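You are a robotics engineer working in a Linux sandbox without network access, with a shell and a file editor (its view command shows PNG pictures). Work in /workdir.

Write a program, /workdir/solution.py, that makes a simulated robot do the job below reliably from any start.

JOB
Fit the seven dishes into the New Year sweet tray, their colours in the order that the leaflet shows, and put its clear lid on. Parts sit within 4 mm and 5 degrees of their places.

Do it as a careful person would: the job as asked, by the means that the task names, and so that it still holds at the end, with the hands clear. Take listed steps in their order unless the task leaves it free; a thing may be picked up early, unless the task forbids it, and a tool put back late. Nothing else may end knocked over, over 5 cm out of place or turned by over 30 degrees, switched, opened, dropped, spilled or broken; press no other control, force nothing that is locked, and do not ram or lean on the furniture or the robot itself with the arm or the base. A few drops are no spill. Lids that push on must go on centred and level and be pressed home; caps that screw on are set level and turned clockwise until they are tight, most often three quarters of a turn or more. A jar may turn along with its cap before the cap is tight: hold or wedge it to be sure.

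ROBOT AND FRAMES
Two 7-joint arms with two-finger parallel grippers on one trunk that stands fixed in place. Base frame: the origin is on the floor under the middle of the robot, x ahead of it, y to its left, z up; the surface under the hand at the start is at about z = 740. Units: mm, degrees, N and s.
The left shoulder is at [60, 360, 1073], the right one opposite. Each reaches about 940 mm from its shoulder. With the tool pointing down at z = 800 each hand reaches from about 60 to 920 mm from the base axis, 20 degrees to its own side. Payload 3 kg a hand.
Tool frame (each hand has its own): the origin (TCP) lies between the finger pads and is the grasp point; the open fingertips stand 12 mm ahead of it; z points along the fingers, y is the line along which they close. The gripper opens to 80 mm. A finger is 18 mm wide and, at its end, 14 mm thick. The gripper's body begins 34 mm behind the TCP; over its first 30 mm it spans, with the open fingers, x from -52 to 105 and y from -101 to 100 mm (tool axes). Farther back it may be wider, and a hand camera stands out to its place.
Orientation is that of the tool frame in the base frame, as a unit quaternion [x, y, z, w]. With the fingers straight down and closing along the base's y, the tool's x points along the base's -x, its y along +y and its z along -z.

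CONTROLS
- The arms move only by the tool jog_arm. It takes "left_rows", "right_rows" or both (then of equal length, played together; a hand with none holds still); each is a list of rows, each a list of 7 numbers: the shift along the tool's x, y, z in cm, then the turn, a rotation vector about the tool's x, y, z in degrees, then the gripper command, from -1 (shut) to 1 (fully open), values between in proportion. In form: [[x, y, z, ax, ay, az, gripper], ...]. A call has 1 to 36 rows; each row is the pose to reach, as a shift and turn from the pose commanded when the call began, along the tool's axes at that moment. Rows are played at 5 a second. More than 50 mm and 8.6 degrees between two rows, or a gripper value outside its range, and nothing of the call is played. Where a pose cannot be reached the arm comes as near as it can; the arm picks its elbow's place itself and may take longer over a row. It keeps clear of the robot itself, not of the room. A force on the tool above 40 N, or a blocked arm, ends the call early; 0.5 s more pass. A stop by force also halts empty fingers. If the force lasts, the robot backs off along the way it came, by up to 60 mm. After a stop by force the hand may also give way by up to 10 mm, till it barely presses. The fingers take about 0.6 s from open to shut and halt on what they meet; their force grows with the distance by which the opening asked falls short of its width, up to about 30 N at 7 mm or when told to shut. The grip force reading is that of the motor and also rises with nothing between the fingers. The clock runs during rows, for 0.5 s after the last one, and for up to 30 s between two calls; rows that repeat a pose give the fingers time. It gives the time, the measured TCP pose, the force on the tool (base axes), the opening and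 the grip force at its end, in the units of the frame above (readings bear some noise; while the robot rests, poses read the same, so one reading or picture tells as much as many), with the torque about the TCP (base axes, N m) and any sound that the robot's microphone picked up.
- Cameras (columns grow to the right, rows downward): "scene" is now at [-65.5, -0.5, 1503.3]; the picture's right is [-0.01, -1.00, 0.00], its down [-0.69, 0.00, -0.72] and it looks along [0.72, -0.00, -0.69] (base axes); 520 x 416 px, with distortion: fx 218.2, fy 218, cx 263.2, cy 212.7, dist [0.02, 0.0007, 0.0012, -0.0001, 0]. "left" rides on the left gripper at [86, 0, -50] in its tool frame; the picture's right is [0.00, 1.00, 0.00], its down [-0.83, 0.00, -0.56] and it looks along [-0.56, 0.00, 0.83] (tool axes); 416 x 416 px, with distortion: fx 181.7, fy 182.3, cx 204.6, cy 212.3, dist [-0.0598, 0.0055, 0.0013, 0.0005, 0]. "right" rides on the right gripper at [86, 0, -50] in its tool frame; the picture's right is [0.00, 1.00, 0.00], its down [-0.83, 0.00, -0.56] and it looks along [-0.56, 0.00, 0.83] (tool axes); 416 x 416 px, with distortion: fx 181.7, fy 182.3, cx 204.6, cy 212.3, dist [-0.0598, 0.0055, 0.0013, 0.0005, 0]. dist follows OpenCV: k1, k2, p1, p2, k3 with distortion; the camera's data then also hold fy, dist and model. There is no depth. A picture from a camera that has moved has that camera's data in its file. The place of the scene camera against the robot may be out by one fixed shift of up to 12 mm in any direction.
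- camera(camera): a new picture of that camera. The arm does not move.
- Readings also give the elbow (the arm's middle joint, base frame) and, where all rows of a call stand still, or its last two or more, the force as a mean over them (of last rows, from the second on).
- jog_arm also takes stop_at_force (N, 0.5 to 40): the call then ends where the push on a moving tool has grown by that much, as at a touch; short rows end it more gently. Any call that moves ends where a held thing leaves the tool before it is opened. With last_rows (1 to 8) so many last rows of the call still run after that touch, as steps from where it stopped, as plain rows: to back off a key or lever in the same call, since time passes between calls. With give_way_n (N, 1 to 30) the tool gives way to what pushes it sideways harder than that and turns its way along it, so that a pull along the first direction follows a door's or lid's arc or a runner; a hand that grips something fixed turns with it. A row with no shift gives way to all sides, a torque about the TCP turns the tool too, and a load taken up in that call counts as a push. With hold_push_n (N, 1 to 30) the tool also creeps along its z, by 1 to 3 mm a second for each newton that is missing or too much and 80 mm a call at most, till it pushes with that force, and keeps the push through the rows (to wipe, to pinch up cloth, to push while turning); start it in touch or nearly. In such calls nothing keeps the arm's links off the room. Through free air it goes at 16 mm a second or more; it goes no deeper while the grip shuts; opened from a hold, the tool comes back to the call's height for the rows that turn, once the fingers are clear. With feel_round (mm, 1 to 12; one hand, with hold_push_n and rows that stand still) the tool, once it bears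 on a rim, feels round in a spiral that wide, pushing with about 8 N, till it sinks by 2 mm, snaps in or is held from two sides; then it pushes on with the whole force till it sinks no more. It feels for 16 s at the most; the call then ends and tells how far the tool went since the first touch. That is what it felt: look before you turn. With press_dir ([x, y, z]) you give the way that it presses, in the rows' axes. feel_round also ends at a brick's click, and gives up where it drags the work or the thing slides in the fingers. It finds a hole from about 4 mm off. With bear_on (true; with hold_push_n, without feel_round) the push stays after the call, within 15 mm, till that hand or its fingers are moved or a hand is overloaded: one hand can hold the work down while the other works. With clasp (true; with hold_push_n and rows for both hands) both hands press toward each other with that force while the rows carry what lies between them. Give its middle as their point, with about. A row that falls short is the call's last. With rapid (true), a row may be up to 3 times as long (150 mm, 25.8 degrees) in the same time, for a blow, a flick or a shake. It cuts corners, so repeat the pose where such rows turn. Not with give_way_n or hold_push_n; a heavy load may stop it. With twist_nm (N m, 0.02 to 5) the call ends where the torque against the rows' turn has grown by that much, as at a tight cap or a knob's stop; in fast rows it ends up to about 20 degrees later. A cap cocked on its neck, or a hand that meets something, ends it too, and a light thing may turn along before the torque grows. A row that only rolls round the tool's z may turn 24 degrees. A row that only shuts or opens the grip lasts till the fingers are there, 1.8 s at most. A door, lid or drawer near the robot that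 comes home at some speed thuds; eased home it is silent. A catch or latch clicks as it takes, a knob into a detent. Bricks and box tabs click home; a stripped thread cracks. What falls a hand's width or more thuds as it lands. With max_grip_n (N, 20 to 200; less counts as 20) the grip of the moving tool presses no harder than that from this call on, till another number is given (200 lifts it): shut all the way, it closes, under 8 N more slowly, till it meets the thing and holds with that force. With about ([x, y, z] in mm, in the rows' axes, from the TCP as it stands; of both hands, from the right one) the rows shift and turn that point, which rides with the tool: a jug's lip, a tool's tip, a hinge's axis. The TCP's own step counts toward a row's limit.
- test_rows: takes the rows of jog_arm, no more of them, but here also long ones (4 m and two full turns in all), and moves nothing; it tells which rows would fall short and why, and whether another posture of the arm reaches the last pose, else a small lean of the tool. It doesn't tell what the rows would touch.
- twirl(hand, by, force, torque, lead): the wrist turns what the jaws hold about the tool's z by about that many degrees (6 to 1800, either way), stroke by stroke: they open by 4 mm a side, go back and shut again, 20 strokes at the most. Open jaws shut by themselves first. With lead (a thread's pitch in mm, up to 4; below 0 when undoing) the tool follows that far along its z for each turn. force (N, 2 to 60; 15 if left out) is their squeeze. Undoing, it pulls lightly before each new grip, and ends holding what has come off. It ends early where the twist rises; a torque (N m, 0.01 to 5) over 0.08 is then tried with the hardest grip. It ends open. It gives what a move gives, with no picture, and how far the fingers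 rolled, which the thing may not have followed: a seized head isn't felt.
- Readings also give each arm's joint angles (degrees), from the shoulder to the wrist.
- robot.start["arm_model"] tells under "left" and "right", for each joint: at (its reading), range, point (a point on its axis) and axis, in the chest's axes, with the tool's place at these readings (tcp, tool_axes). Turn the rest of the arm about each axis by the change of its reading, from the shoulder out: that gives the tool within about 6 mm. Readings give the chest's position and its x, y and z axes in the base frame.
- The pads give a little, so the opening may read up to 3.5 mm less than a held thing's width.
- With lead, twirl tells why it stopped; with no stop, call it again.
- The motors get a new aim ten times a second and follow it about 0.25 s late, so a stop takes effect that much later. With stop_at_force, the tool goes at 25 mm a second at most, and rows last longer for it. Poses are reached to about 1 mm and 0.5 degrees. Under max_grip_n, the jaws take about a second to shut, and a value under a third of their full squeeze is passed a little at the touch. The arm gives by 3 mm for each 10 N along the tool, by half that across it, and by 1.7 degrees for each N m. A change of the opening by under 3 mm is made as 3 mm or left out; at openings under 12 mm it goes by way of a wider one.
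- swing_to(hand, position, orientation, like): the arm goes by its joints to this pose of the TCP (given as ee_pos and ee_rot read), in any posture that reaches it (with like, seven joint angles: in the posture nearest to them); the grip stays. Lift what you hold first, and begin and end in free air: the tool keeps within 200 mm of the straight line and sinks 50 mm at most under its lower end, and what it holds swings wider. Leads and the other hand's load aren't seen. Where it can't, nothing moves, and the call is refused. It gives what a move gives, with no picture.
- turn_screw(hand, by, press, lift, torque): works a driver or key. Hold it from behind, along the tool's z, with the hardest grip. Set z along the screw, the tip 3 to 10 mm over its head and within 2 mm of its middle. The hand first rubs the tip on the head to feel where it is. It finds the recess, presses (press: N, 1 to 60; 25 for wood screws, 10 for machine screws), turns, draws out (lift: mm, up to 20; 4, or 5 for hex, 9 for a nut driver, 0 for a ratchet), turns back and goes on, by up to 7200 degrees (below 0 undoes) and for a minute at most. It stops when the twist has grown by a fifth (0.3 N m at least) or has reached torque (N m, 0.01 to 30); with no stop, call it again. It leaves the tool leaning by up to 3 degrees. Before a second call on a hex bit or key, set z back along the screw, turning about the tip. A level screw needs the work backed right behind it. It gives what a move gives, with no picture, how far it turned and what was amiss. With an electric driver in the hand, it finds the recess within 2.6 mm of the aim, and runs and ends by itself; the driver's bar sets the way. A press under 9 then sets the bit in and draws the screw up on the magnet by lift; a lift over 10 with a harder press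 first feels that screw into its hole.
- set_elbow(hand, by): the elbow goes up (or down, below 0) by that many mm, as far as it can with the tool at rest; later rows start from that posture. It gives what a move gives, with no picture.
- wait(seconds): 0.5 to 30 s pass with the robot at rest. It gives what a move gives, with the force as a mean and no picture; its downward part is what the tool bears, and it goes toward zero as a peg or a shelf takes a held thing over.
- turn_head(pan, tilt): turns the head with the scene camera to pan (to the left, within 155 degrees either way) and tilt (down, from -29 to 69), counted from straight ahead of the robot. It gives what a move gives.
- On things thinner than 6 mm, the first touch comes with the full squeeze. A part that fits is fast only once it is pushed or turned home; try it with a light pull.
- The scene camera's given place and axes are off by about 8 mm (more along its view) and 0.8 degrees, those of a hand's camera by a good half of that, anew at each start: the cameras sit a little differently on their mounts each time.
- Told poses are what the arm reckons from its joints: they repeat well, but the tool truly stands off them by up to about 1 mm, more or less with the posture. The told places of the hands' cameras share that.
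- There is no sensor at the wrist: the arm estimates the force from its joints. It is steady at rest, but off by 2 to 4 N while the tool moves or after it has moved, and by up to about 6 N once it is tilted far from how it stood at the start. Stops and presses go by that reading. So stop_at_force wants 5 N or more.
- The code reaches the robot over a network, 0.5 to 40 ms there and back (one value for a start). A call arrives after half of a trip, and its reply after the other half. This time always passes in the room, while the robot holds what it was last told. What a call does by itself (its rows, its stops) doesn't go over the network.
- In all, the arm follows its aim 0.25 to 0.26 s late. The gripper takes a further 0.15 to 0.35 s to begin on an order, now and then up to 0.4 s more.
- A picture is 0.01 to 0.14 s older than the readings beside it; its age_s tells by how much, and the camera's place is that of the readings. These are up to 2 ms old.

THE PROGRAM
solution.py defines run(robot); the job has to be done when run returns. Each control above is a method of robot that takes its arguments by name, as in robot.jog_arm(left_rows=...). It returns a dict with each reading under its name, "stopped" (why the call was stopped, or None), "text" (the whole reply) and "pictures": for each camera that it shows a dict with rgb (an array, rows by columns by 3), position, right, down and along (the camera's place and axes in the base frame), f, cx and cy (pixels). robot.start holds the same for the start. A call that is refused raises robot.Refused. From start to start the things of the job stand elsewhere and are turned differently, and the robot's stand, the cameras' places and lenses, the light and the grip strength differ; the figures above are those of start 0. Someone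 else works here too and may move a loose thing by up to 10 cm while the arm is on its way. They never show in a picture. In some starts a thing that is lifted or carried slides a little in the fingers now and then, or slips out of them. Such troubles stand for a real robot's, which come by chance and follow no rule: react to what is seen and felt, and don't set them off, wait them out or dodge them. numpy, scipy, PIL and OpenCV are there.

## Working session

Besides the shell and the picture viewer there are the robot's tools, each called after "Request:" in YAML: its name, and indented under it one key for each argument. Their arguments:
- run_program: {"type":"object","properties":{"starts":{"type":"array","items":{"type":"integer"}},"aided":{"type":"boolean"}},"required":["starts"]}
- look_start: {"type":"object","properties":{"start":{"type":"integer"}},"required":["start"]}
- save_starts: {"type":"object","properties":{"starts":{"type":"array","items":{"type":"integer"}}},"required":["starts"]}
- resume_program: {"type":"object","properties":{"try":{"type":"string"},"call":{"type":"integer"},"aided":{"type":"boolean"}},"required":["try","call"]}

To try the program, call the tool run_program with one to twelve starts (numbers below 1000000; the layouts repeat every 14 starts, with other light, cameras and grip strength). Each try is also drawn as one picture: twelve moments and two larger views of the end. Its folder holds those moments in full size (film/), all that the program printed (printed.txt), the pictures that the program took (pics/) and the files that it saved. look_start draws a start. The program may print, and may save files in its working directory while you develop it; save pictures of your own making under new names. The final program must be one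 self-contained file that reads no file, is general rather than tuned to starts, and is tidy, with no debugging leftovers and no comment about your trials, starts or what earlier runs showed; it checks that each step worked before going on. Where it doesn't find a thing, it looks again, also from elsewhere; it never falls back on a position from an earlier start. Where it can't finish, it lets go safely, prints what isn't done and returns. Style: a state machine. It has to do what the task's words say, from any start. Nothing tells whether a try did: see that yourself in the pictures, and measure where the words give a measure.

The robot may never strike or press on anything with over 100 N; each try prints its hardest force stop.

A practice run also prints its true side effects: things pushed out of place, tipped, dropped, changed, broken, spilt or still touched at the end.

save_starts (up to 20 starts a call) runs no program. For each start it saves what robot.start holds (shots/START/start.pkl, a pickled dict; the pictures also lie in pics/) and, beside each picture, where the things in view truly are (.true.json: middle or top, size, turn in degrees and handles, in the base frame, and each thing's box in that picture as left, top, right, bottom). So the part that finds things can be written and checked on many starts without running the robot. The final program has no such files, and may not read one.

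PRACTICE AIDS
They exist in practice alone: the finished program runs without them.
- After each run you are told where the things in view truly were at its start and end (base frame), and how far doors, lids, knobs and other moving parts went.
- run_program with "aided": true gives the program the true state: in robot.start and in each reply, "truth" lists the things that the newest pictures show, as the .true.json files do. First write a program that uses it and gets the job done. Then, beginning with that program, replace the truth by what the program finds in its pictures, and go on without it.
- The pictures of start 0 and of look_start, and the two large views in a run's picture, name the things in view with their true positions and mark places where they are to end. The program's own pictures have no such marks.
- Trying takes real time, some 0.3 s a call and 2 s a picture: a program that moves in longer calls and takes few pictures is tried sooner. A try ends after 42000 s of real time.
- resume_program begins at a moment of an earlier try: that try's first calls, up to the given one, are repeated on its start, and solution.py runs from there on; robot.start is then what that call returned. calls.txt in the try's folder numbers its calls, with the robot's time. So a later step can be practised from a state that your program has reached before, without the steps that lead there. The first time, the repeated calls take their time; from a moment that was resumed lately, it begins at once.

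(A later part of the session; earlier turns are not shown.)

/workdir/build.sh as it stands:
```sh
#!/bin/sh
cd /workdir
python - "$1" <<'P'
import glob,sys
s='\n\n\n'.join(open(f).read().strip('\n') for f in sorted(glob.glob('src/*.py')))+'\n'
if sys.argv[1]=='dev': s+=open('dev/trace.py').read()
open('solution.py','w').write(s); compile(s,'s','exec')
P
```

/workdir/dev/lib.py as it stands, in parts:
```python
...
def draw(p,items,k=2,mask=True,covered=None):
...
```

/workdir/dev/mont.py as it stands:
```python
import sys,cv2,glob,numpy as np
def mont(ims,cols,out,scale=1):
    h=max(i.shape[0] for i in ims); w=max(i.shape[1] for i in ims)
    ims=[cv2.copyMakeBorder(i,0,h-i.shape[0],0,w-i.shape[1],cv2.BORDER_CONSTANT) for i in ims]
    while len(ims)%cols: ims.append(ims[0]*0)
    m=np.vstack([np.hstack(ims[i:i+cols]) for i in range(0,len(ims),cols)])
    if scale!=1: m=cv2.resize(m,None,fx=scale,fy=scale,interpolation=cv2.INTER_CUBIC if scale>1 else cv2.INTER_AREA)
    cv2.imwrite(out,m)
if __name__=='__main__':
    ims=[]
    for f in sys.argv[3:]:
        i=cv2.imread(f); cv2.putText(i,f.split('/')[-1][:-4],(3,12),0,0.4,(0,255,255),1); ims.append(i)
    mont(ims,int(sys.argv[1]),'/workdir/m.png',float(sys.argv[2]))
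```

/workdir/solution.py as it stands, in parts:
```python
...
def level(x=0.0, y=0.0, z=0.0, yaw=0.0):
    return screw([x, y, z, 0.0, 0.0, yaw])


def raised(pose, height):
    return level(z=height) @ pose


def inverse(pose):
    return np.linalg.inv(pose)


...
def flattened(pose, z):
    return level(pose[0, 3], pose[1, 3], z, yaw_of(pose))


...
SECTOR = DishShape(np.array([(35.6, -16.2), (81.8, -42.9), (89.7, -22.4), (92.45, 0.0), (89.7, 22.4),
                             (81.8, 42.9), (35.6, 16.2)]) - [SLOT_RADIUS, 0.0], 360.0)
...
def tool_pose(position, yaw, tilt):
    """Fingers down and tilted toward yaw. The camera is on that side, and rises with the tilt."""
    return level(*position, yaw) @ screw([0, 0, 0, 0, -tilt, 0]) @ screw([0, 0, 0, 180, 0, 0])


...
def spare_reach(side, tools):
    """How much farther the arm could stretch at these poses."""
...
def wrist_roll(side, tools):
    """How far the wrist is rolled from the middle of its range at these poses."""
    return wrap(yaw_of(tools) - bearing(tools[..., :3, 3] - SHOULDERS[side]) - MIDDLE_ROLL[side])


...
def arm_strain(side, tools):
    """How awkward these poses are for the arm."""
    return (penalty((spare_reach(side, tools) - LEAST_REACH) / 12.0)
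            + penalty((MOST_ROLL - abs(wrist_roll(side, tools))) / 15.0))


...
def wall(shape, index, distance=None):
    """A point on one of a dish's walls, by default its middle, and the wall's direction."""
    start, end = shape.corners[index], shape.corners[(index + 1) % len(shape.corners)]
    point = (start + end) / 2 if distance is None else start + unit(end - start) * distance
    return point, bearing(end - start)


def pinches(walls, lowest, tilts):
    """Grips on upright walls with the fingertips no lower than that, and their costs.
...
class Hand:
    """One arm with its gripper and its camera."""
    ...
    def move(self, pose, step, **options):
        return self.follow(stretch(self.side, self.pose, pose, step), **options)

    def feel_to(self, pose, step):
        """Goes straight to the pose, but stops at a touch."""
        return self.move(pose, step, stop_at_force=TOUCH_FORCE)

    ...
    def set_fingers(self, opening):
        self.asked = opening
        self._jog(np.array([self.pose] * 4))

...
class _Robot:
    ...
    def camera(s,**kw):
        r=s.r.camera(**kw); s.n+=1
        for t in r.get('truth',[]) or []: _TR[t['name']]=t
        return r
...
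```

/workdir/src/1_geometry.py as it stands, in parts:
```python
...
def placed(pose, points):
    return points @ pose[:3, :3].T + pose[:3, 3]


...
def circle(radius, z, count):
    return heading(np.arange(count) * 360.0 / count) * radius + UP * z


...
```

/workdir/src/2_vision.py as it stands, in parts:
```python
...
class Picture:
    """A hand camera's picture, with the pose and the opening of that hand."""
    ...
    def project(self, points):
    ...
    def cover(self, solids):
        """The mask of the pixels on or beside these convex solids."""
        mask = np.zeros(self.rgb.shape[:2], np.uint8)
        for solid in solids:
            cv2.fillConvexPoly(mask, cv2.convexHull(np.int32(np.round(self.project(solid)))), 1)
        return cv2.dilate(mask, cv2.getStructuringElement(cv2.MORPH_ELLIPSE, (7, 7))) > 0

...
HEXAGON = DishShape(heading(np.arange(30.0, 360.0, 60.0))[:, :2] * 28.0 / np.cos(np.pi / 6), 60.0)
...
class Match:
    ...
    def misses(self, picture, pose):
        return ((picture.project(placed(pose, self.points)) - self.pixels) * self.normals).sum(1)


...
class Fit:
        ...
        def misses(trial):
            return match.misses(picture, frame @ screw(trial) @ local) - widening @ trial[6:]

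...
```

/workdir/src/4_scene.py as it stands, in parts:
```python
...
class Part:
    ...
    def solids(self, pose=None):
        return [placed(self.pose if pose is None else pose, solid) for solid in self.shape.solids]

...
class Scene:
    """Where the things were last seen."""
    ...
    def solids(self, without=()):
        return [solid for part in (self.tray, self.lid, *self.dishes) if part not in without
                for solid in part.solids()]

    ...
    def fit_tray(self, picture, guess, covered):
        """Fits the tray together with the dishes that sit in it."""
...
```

View /workdir/runs/011_start0/film.png

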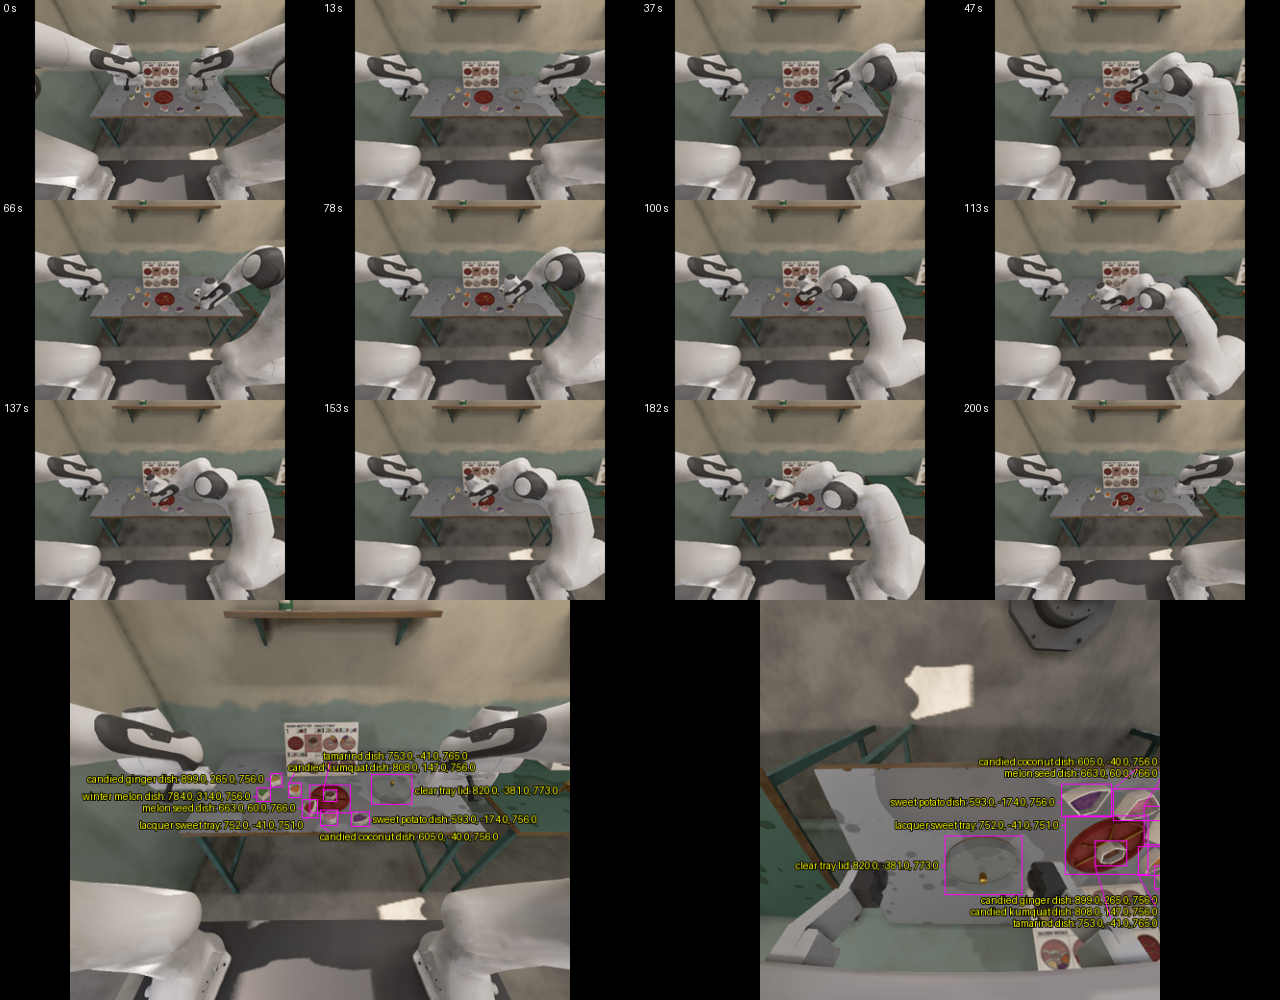

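```bash
cd /workdir; cat > dev/e6.py <<'E'
def run(robot):
    np.set_printoptions(suppress=True,linewidth=220,precision=1)
    h=Hand(robot,'right'); h.asked=0.0
    def rep(tag):
        r=robot.camera(camera='right'); t=[t for t in r['truth'] if 'seed' in t['name']]
        w=robot.wait(seconds=0.5)
        print(tag,w['time'],h.pose[:3,3],w['right_width'],w['right_gripper_force'],w['right_ft_force'],w['right_moment'],[(x['centre'],x['yaw'],x['tilt']) for x in t])
        return w['right_width']>1
    rep('start'); robot.wait(seconds=4); rep('waited')
    P=h.pose
    for step in (5,12,25,40):
        for Q in (level(-60,-60,0)@P,P):
            h.move(Q,step)
            if not rep('step %d'%step): return
    for k in range(2):
        for Q in (level(*P[:3,3],-50)@level(*-P[:3,3])@P,P):
            h.move(Q,25)
            if not rep('turn'): return
E
./build.sh; cat dev/e6.py >> solution.py
```

```text
(no output)
```

Request:
resume_program:
  try: "011_start0"
  call: 64
  aided: true

```text
start 0: the program ran to its end; ended at 126 s after 8 calls; force stops 0; side effects: none; picture: runs/012_start0/film.png
truly, at the start (base frame, mm): lacquer sweet tray middle [785.0, -29.0, 751.0], turned -92.0 degrees; melon seed dish middle [666.0, 147.0, 756.0], turned -104.0 degrees; candied ginger dish middle [899.0, 265.0, 756.0], turned 88.0 degrees; sweet potato dish middle [593.0, -174.0, 756.0], turned -159.0 degrees; candied kumquat dish middle [808.0, 147.0, 756.0], turned -89.0 degrees; winter melon dish middle [784.0, 314.0, 756.0], turned 117.0 degrees; candied coconut dish middle [605.0, -40.0, 756.0], turned 22.0 degrees; tamarind dish middle [604.0, -345.0, 756.0], turned -65.0 degrees; clear tray lid middle [820.0, -381.0, 773.0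], turned -110.0 degrees
truly, at the end (base frame, mm): lacquer sweet tray middle [752.0, -41.0, 751.0], turned -73.0 degrees; melon seed dish middle [593.0, 65.0, 756.0], turned -114.0 degrees; candied ginger dish middle [899.0, 265.0, 756.0], turned 88.0 degrees; sweet potato dish middle [593.0, -174.0, 756.0], turned -159.0 degrees; candied kumquat dish middle [808.0, 147.0, 756.0], turned -89.0 degrees; winter melon dish middle [784.0, 314.0, 756.0], turned 117.0 degrees; candied coconut dish middle [605.0, -40.0, 756.0], turned 22.0 degrees; tamarind dish middle [753.0, -41.0, 765.0], turned -13.0 degrees; clear tray lid middle [820.0, -381.0, 773.0], turned -110.0 degrees
start 115.7 [646.  124.1 825.8] 2.5 30.2 [-0.2, 1.4, 0.6] [-0.15, 0.19, 0.16] [([666.0, 146.0, 806.0], -104.0, 0)]
waited 121.2 [646.  124.1 825.8] 2.5 30.1 [-0.1, 1.3, 0.5] [-0.14, 0.21, 0.16] [([666.0, 146.0, 806.0], -104.0, 0)]
step 5 126.0 [587.8  65.2 827.3] 0.0 21.4 [0.5, 0.4, 1.9] [0.11, 0.11, -0.18] [([593.0, 65.0, 756.0], -114.0, 0)]
```

```bash
cd /workdir; cat > dev/e7.py <<'E'
def run(robot):
    np.set_printoptions(suppress=True,linewidth=220,precision=1)
    h=Hand(robot,'right'); h.asked=80.0
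    def rep(tag):
        r=robot.camera(camera='right'); t=[t for t in r['truth'] if 'seed' in t['name']]
        w=robot.wait(seconds=0.5)
        print(tag,w['time'],h.pose[:3,3],w['right_width'],w['right_gripper_force'],w['right_ft_force'],[((np.array(x['centre'])-h.pose[:3,3]).round(1).tolist(),x['yaw'],x['tilt']) for x in t])
        return w['right_width']>1
    G=tool_pose((666,146,758),-104-90,15)
    print(spare_reach('right',G),wrist_roll('right',G))
    h.move(raised(G,80),30); h.feel_to(G,4); h.set_fingers(0); rep('grip')
    h.move(raised(G,50),12); rep('lift'); P=h.pose
    for k in range(3):
      for Q in (level(-30,-30,0)@P,level(-60,-60,0)@P,P):
            h.move(Q,12)
            if not rep('move'): return
E
./build.sh; cat dev/e7.py >> solution.py
```

```text
(no output)
```

Request:
resume_program:
  try: "011_start0"
  call: 60
  aided: true

```text
start 0: the program ran to its end; ended at 118 s after 11 calls; force stops 0; side effects: none; picture: runs/013_start0/film.png
truly, at the start (base frame, mm): lacquer sweet tray middle [785.0, -29.0, 751.0], turned -92.0 degrees; melon seed dish middle [666.0, 147.0, 756.0], turned -104.0 degrees; candied ginger dish middle [899.0, 265.0, 756.0], turned 88.0 degrees; sweet potato dish middle [593.0, -174.0, 756.0], turned -159.0 degrees; candied kumquat dish middle [808.0, 147.0, 756.0], turned -89.0 degrees; winter melon dish middle [784.0, 314.0, 756.0], turned 117.0 degrees; candied coconut dish middle [605.0, -40.0, 756.0], turned 22.0 degrees; tamarind dish middle [604.0, -345.0, 756.0], turned -65.0 degrees; clear tray lid middle [820.0, -381.0, 773.0], turned -110.0 degrees
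truly, at the end (base frame, mm): lacquer sweet tray middle [752.0, -41.0, 751.0], turned -73.0 degrees; melon seed dish middle [666.0, 147.0, 756.0], turned -104.0 degrees; candied ginger dish middle [899.0, 265.0, 756.0], turned 88.0 degrees; sweet potato dish middle [593.0, -174.0, 756.0], turned -159.0 degrees; candied kumquat dish middle [808.0, 147.0, 756.0], turned -89.0 degrees; winter melon dish middle [784.0, 314.0, 756.0], turned 117.0 degrees; candied coconut dish middle [605.0, -40.0, 756.0], turned 22.0 degrees; tamarind dish middle [753.0, -41.0, 765.0], turned -13.0 degrees; clear tray lid middle [820.0, -381.0, 773.0], turned -110.0 degrees; leaflet middle [1052.0, -1.0, 873.0], turned -89.0 degrees
-22.960057188276892 -108.86132434698038
grip 113.7 [653.6 130.2 840.8] 0.0 23.4 [-0.6, 0.2, 0.9] [([12.4, 16.8, -84.8], -104.0, 0)]
lift 115.5 [652.9 129.  840.5] 0.0 23.6 [-0.2, 1.7, 1.1] [([13.1, 18.0, -84.5], -104.0, 0)]
move 118.0 [623.4  99.  840.3] 0.0 23.2 [-0.5, 1.0, 0.5] [([42.6, 48.0, -84.3], -104.0, 0)]
```

```bash
cd /workdir; sed -i 's/-104-90,15/-104+90,15/' dev/e7.py; ./build.sh; cat dev/e7.py >> solution.py
```

```text
(no output)
```

Request:
resume_program:
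  try: "011_start0"
  call: 60
  aided: true

```text
start 0: the program ran to its end; ended at 145 s after 36 calls; force stops 0; side effects: sweets red is still touched; picture: runs/014_start0/film.png
truly, at the start (base frame, mm): lacquer sweet tray middle [785.0, -29.0, 751.0], turned -92.0 degrees; melon seed dish middle [666.0, 147.0, 756.0], turned -104.0 degrees; candied ginger dish middle [899.0, 265.0, 756.0], turned 88.0 degrees; sweet potato dish middle [593.0, -174.0, 756.0], turned -159.0 degrees; candied kumquat dish middle [808.0, 147.0, 756.0], turned -89.0 degrees; winter melon dish middle [784.0, 314.0, 756.0], turned 117.0 degrees; candied coconut dish middle [605.0, -40.0, 756.0], turned 22.0 degrees; tamarind dish middle [604.0, -345.0, 756.0], turned -65.0 degrees; clear tray lid middle [820.0, -381.0, 773.0], turned -110.0 degrees
truly, at the end (base frame, mm): lacquer sweet tray middle [752.0, -41.0, 751.0], turned -73.0 degrees; melon seed dish middle [665.0, 147.0, 807.0], turned -105.0 degrees; candied ginger dish middle [899.0, 265.0, 756.0], turned 88.0 degrees; sweet potato dish middle [593.0, -174.0, 756.0], turned -159.0 degrees; candied kumquat dish middle [808.0, 147.0, 756.0], turned -89.0 degrees; winter melon dish middle [784.0, 314.0, 756.0], turned 117.0 degrees; candied coconut dish middle [605.0, -40.0, 756.0], turned 22.0 degrees; tamarind dish middle [753.0, -41.0, 765.0], turned -13.0 degrees; leaflet middle [1052.0, -1.0, 873.0], turned -89.0 degrees
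35.446931675478595 71.13867565301959
grip 117.2 [666.5 145.8 757.7] 59.5 30.2 [-0.2, 0.4, 1.5] [([-0.5, 0.2, -0.7], -104.0, 0)]
lift 120.0 [666.  146.3 807.7] 59.5 29.9 [-1.3, 0.3, -0.2] [([-1.0, 0.7, -0.7], -105.0, 1)]
move 122.5 [635.7 116.1 807.6] 59.5 29.8 [0.9, 1.1, 0.1] [([-0.7, 0.9, -0.6], -105.0, 1)]
move 125.1 [606.   86.5 807.5] 59.5 29.8 [-0.6, 0.7, -0.2] [([-1.0, 0.5, -0.5], -105.0, 1)]
move 128.4 [666.1 146.6 808.1] 59.5 29.5 [-1.0, -0.2, 1.7] [([-0.1, 0.4, -1.1], -105.0, 1)]
move 130.9 [635.8 115.6 807.6] 59.5 30.1 [-0.1, -0.3, 1.7] [([-0.8, 0.4, -0.6], -105.0, 1)]
move 133.5 [606.5  86.4 808.3] 59.5 29.9 [-0.6, 1.6, 0.7] [([-0.5, 0.6, -0.3], -105.0, 1)]
move 136.8 [665.3 146.8 807.3] 59.5 29.8 [0.0, 0.5, 0.3] [([-0.3, 0.2, -1.3], -104.0, 1)]
move 139.4 [635.9 116.1 808. ] 59.5 30.3 [0.5, 1.2, 0.3] [([-0.9, -0.1, -1.0], -105.0, 1)]
move 141.9 [606.3  86.2 807.6] 59.5 29.6 [0.0, 0.6, 0.5] [([-1.3, 0.8, -0.6], -105.0, 1)]
move 145.3 [665.9 146.8 808.1] 59.5 30.1 [-0.4, -0.2, 1.3] [([-0.9, 0.2, -1.1], -105.0, 1)]
```

```bash
cd /workdir; cat > dev/e8.py <<'E'
def run(robot):
    np.set_printoptions(suppress=True,linewidth=220,precision=1)
    h=Hand(robot,'right'); h.asked=80.0
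    def dish():
        t=[t for t in robot.camera(camera='right')['truth'] if 'potato' in t['name']]
        t=t[0] if t else [t for t in robot.camera(camera='scene')['truth'] if 'potato' in t['name']][0]
        return level(*t['centre'][:2],t['centre'][2]-16.5,t['yaw']),t['tilt']
    D0=flattened(dish()[0],740)
    w=wall(SECTOR,5,30)
    kinds={'p15':(pinches([w],22.5,(15,))[0],20),'p0':(pinches([w],22.5,(0,))[0],20),'out':(np.array([tool_pose((0,0,18),y,15) for y in (90,-90)]),80)}
    for rnd in range(4):
      for k,(G,op) in kinds.items():
        D,tilt=dish()
        if tilt>3 or abs(D[2,3]-740)>3: print('tilted'); return
        D=flattened(D,740); g=G[arm_strain('right',D@G).argmin()]; h.asked=op
        h.move(raised(D@g,60),40); h.feel_to(D@g,5); h.set_fingers(0); out=[]
        for Q in (raised(D,45),level(20,90,45)@D0,level(20,-10,45)@D0,level(20,90,45)@D0,raised(D0,45)):
            h.move(Q@g,25)
            if h.opening<1: out.append('DROP'); break
            P,t=dish(); e=(P[:3,3]-(h.pose@inverse(g))[:3,3]); out.append('.' if np.linalg.norm(e)<2 and t<3 else '%s t%d'%(e,t))
        else: h.feel_to(D0@g,5)
        print(k,*out); h.set_fingers(op); h.move(raised(h.pose,60),30)
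E
./build.sh; cat dev/e8.py >> solution.py
```

```text
(no output)
```

Request:
run_program:
  starts: [0,1,5,8,14,28]
  aided: true

```text
start 0: the program ran to its end; ended at 245 s after 205 calls; force stops 0; side effects: none; picture: runs/015_start0/film.png
truly, at the start (base frame, mm): lacquer sweet tray middle [785.0, -29.0, 751.0], turned -92.0 degrees; melon seed dish middle [666.0, 147.0, 756.0], turned -104.0 degrees; candied ginger dish middle [899.0, 265.0, 756.0], turned 88.0 degrees; sweet potato dish middle [593.0, -174.0, 756.0], turned -159.0 degrees; candied kumquat dish middle [808.0, 147.0, 756.0], turned -89.0 degrees; winter melon dish middle [784.0, 314.0, 756.0], turned 117.0 degrees; candied coconut dish middle [605.0, -40.0, 756.0], turned 22.0 degrees; tamarind dish middle [604.0, -345.0, 756.0], turned -65.0 degrees; clear tray lid middle [820.0, -381.0, 773.0], turned -110.0 degrees
truly, at the end (base frame, mm): lacquer sweet tray middle [785.0, -29.0, 751.0], turned -92.0 degrees; melon seed dish middle [666.0, 147.0, 756.0], turned -104.0 degrees; candied ginger dish middle [899.0, 265.0, 756.0], turned 88.0 degrees; sweet potato dish middle [594.0, -175.0, 756.0], turned -159.0 degrees; candied kumquat dish middle [808.0, 147.0, 756.0], turned -89.0 degrees; winter melon dish middle [784.0, 314.0, 756.0], turned 117.0 degrees; candied coconut dish middle [605.0, -40.0, 756.0], turned 22.0 degrees; tamarind dish middle [604.0, -345.0, 756.0], turned -65.0 degrees; clear tray lid middle [820.0, -381.0, 773.0], turned -110.0 degrees
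p15 . . . . .
p0 . . . . [-0.6 -0.1 -3.1] t3
out . . . . .
p15 . . . . .
p0 . . . . .
out . . . . .
p15 . . . . .
p0 . [-0.5  0.2 -2.8] t2 [-0.3 -0.4 -2.9] t3 [-0.8  0.1 -2.6] t2 [-0.2  0.1 -3. ] t2
out . . . . .
p15 . . . . .
p0 . . . . .
out . . . . .

start 1: the program ran to its end; ended at 239 s after 195 calls; force stops 0; side effects: none; picture: runs/015_start1/film.png
truly, at the start (base frame, mm): lacquer sweet tray middle [781.0, -36.0, 751.0], turned -93.0 degrees; melon seed dish middle [719.0, 140.0, 756.0], turned -72.0 degrees; candied ginger dish middle [914.0, 280.0, 756.0], turned 66.0 degrees; sweet potato dish middle [651.0, -225.0, 756.0], turned -162.0 degrees; candied kumquat dish middle [845.0, 169.0, 756.0], turned -125.0 degrees; winter melon dish middle [704.0, 261.0, 756.0], turned 102.0 degrees; candied coconut dish middle [596.0, 36.0, 756.0], turned 20.0 degrees; tamarind dish middle [590.0, -334.0, 756.0], turned -78.0 degrees; clear tray lid middle [826.0, -325.0, 773.0], turned -90.0 degrees
truly, at the end (base frame, mm): lacquer sweet tray middle [781.0, -36.0, 751.0], turned -93.0 degrees; melon seed dish middle [719.0, 140.0, 756.0], turned -72.0 degrees; candied ginger dish middle [914.0, 280.0, 756.0], turned 66.0 degrees; sweet potato dish middle [651.0, -225.0, 756.0], turned -162.0 degrees; candied kumquat dish middle [845.0, 169.0, 756.0], turned -125.0 degrees; winter melon dish middle [704.0, 261.0, 756.0], turned 102.0 degrees; candied coconut dish middle [596.0, 36.0, 756.0], turned 20.0 degrees; tamarind dish middle [590.0, -334.0, 756.0], turned -78.0 degrees; clear tray lid middle [826.0, -325.0, 773.0], turned -90.0 degrees; leaflet middle [1087.0, -90.0, 873.0], turned -102.0 degrees
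p15 DROP
p0 . . . . .
out . . . . .
p15 . . . . .
p0 . . . . .
out . . . . .
p15 . . . . .
p0 . . . . .
out . . . . .
p15 . . . . .
p0 . . . . .
out . . . . .

start 5: the program ran to its end; ended at 249 s after 205 calls; force stops 0; side effects: none; picture: runs/015_start5/film.png
truly, at the start (base frame, mm): lacquer sweet tray middle [809.0, -89.0, 751.0], turned -96.0 degrees; melon seed dish middle [722.0, 136.0, 756.0], turned -72.0 degrees; candied ginger dish middle [842.0, 262.0, 756.0], turned 82.0 degrees; sweet potato dish middle [614.0, -210.0, 756.0], turned -167.0 degrees; candied kumquat dish middle [908.0, 121.0, 756.0], turned -80.0 degrees; winter melon dish middle [688.0, 281.0, 756.0], turned 76.0 degrees; candied coconut dish middle [631.0, -40.0, 756.0], turned -12.0 degrees; tamarind dish middle [599.0, -349.0, 756.0], turned -95.0 degrees; clear tray lid middle [821.0, -348.0, 773.0], turned -83.0 degrees
truly, at the end (base frame, mm): lacquer sweet tray middle [809.0, -89.0, 751.0], turned -96.0 degrees; melon seed dish middle [722.0, 136.0, 756.0], turned -72.0 degrees; candied ginger dish middle [842.0, 262.0, 756.0], turned 82.0 degrees; sweet potato dish middle [614.0, -209.0, 756.0], turned -167.0 degrees; candied kumquat dish middle [908.0, 121.0, 756.0], turned -80.0 degrees; winter melon dish middle [688.0, 281.0, 756.0], turned 76.0 degrees; candied coconut dish middle [631.0, -40.0, 756.0], turned -12.0 degrees; tamarind dish middle [599.0, -349.0, 756.0], turned -95.0 degrees; clear tray lid middle [821.0, -348.0, 773.0], turned -83.0 degrees
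p15 . . . . .
p0 . . . . .
out . . . . .
p15 . . [ 1.   1.1 -1.4] t0 . .
p0 . . . . .
out . . . . .
p15 . . . . .
p0 . . . . .
out . . . . .
p15 . . . . .
p0 . . . . .
out . . . . .

start 8: the program ran to its end; ended at 246 s after 205 calls; force stops 0; side effects: none; picture: runs/015_start8/film.png
truly, at the start (base frame, mm): lacquer sweet tray middle [799.0, -45.0, 751.0], turned -92.0 degrees; melon seed dish middle [697.0, 161.0, 756.0], turned -83.0 degrees; candied ginger dish middle [872.0, 270.0, 756.0], turned 81.0 degrees; sweet potato dish middle [600.0, -192.0, 756.0], turned -154.0 degrees; candied kumquat dish middle [831.0, 140.0, 756.0], turned -126.0 degrees; winter melon dish middle [727.0, 279.0, 756.0], turned 114.0 degrees; candied coconut dish middle [623.0, 16.0, 756.0], turned 4.0 degrees; tamarind dish middle [600.0, -375.0, 756.0], turned -84.0 degrees; clear tray lid middle [815.0, -337.0, 773.0], turned -97.0 degrees
truly, at the end (base frame, mm): lacquer sweet tray middle [799.0, -45.0, 751.0], turned -92.0 degrees; melon seed dish middle [697.0, 161.0, 756.0], turned -83.0 degrees; candied ginger dish middle [872.0, 270.0, 756.0], turned 81.0 degrees; sweet potato dish middle [601.0, -192.0, 756.0], turned -154.0 degrees; candied kumquat dish middle [831.0, 140.0, 756.0], turned -126.0 degrees; winter melon dish middle [727.0, 279.0, 756.0], turned 114.0 degrees; candied coconut dish middle [623.0, 16.0, 756.0], turned 4.0 degrees; tamarind dish middle [600.0, -375.0, 756.0], turned -84.0 degrees; clear tray lid middle [815.0, -337.0, 773.0], turned -97.0 degrees
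p15 . . . . .
p0 . . . . .
out . . . . .
p15 . . . . .
p0 . . . . .
out . . . . .
p15 . . . . .
p0 . . . . .
out . . . . .
p15 . . . . .
p0 . . . . .
out . . . . .

start 14: the program ran to its end; ended at 219 s after 179 calls; force stops 0; side effects: none; picture: runs/015_start14/film.png
truly, at the start (base frame, mm): lacquer sweet tray middle [785.0, -29.0, 751.0], turned -92.0 degrees; melon seed dish middle [666.0, 147.0, 756.0], turned -104.0 degrees; candied ginger dish middle [898.0, 265.0, 756.0], turned 88.0 degrees; sweet potato dish middle [593.0, -174.0, 756.0], turned -159.0 degrees; candied kumquat dish middle [808.0, 147.0, 756.0], turned -89.0 degrees; winter melon dish middle [784.0, 315.0, 756.0], turned 117.0 degrees; candied coconut dish middle [605.0, -40.0, 756.0], turned 22.0 degrees; tamarind dish middle [604.0, -345.0, 756.0], turned -65.0 degrees; clear tray lid middle [820.0, -380.0, 773.0], turned -110.0 degrees
truly, at the end (base frame, mm): lacquer sweet tray middle [785.0, -29.0, 751.0], turned -92.0 degrees; melon seed dish middle [666.0, 147.0, 756.0], turned -104.0 degrees; candied ginger dish middle [898.0, 265.0, 756.0], turned 88.0 degrees; sweet potato dish middle [595.0, -173.0, 756.0], turned -167.0 degrees; candied kumquat dish middle [808.0, 147.0, 756.0], turned -89.0 degrees; winter melon dish middle [784.0, 315.0, 756.0], turned 117.0 degrees; candied coconut dish middle [605.0, -33.0, 756.0], turned 21.0 degrees; tamarind dish middle [604.0, -345.0, 756.0], turned -65.0 degrees; clear tray lid middle [820.0, -380.0, 773.0], turned -110.0 degrees
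p15 . . . . .
p0 . . . . .
out . [ -3.  -22.1 -45.9] t0 DROP
p15 . . . . .
p0 . . . . .
out . . . . .
p15 . . . . .
p0 DROP
out . . . . .
p15 . . . . .
p0 . . . . .
out DROP

start 28: the program ran to its end; ended at 248 s after 205 calls; force stops 0; side effects: none; picture: runs/015_start28/film.png
truly, at the start (base frame, mm): lacquer sweet tray middle [785.0, -29.0, 751.0], turned -92.0 degrees; melon seed dish middle [666.0, 147.0, 756.0], turned -104.0 degrees; candied ginger dish middle [899.0, 265.0, 756.0], turned 88.0 degrees; sweet potato dish middle [593.0, -174.0, 756.0], turned -159.0 degrees; candied kumquat dish middle [808.0, 147.0, 756.0], turned -89.0 degrees; winter melon dish middle [784.0, 314.0, 756.0], turned 117.0 degrees; candied coconut dish middle [605.0, -40.0, 756.0], turned 22.0 degrees; tamarind dish middle [604.0, -345.0, 756.0], turned -65.0 degrees; clear tray lid middle [820.0, -381.0, 773.0], turned -110.0 degrees
truly, at the end (base frame, mm): lacquer sweet tray middle [785.0, -29.0, 751.0], turned -92.0 degrees; melon seed dish middle [666.0, 147.0, 756.0], turned -104.0 degrees; candied ginger dish middle [899.0, 265.0, 756.0], turned 88.0 degrees; sweet potato dish middle [594.0, -174.0, 756.0], turned -159.0 degrees; candied kumquat dish middle [808.0, 147.0, 756.0], turned -89.0 degrees; winter melon dish middle [784.0, 314.0, 756.0], turned 117.0 degrees; candied coconut dish middle [605.0, -40.0, 756.0], turned 22.0 degrees; tamarind dish middle [604.0, -345.0, 756.0], turned -65.0 degrees; clear tray lid middle [820.0, -381.0, 773.0], turned -110.0 degrees
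p15 . . . . .
p0 . . . . .
out . . . . .
p15 . . . . .
p0 . . . . .
out . . . . .
p15 . . . . .
p0 . . . . .
out . . . . .
p15 . . . . .
p0 . . . . .
out . . . . .
```

```bash
cd /workdir
cat >> dev/lib.py <<'E'
def load(run): return pickle.load(open(f'/workdir/runs/{run}/log.pkl','rb'))
def P_(e): return Picture(e['data'],e['tool'],e['opening'],e['mount'])
def scene_of(e):
    N=list(e['poses']); D=[Part(n,HEXAGON if i==0 else SECTOR,e['poses'][n][0],e['poses'][n][2],e['poses'][n][3],e['poses'][n][1]) for i,n in enumerate(N[:7])]
    S=Scene(e['poses']['the tray'][0],D,e['poses']['the lid'][0],e['leaflet'])
    for p in D+[S.tray,S.lid]: p.pose=e['poses'][p.name][0]
    S.part={p.name:p for p in D+[S.tray,S.lid]}.get(e['part'])
    return S
def drawfit(im,p,f,k):
    m=f.match; err=m.misses(p,f.pose); u=p.project(placed(f.pose,m.points))
    for (x,y),w,e in zip(u,m.weights,err):
        cv2.circle(im,(int(round((x+.5)*k-.5)),int(round((y+.5)*k-.5))),1,(0,255,0) if w>0 and abs(e)<.9 else (0,255,255) if w>0 else (255,0,255),-1)
    return im
E
cd dev; cat > v4.py <<'E'
from lib import *
L=load('011_start0'); ims=[]
for e in L:
    if e['n'] in (24,51,58,74):
        p=P_(e); S=scene_of(e); cov=p.cover(S.part.solids()) if S.part is not S.tray and e['n']!=74 else None
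        f=S.fit_tray(p,S.tray.pose,cov); print(e['n'],f.support)
        ims.append(drawfit(draw(p,[],2,covered=cov),p,f,2))
mont(ims,2,'../m.png')
E
python v4.py
```

```text
24 0.9
51 0.7419354838709677
58 0.8375634517766497
74 0.7395348837209302
```

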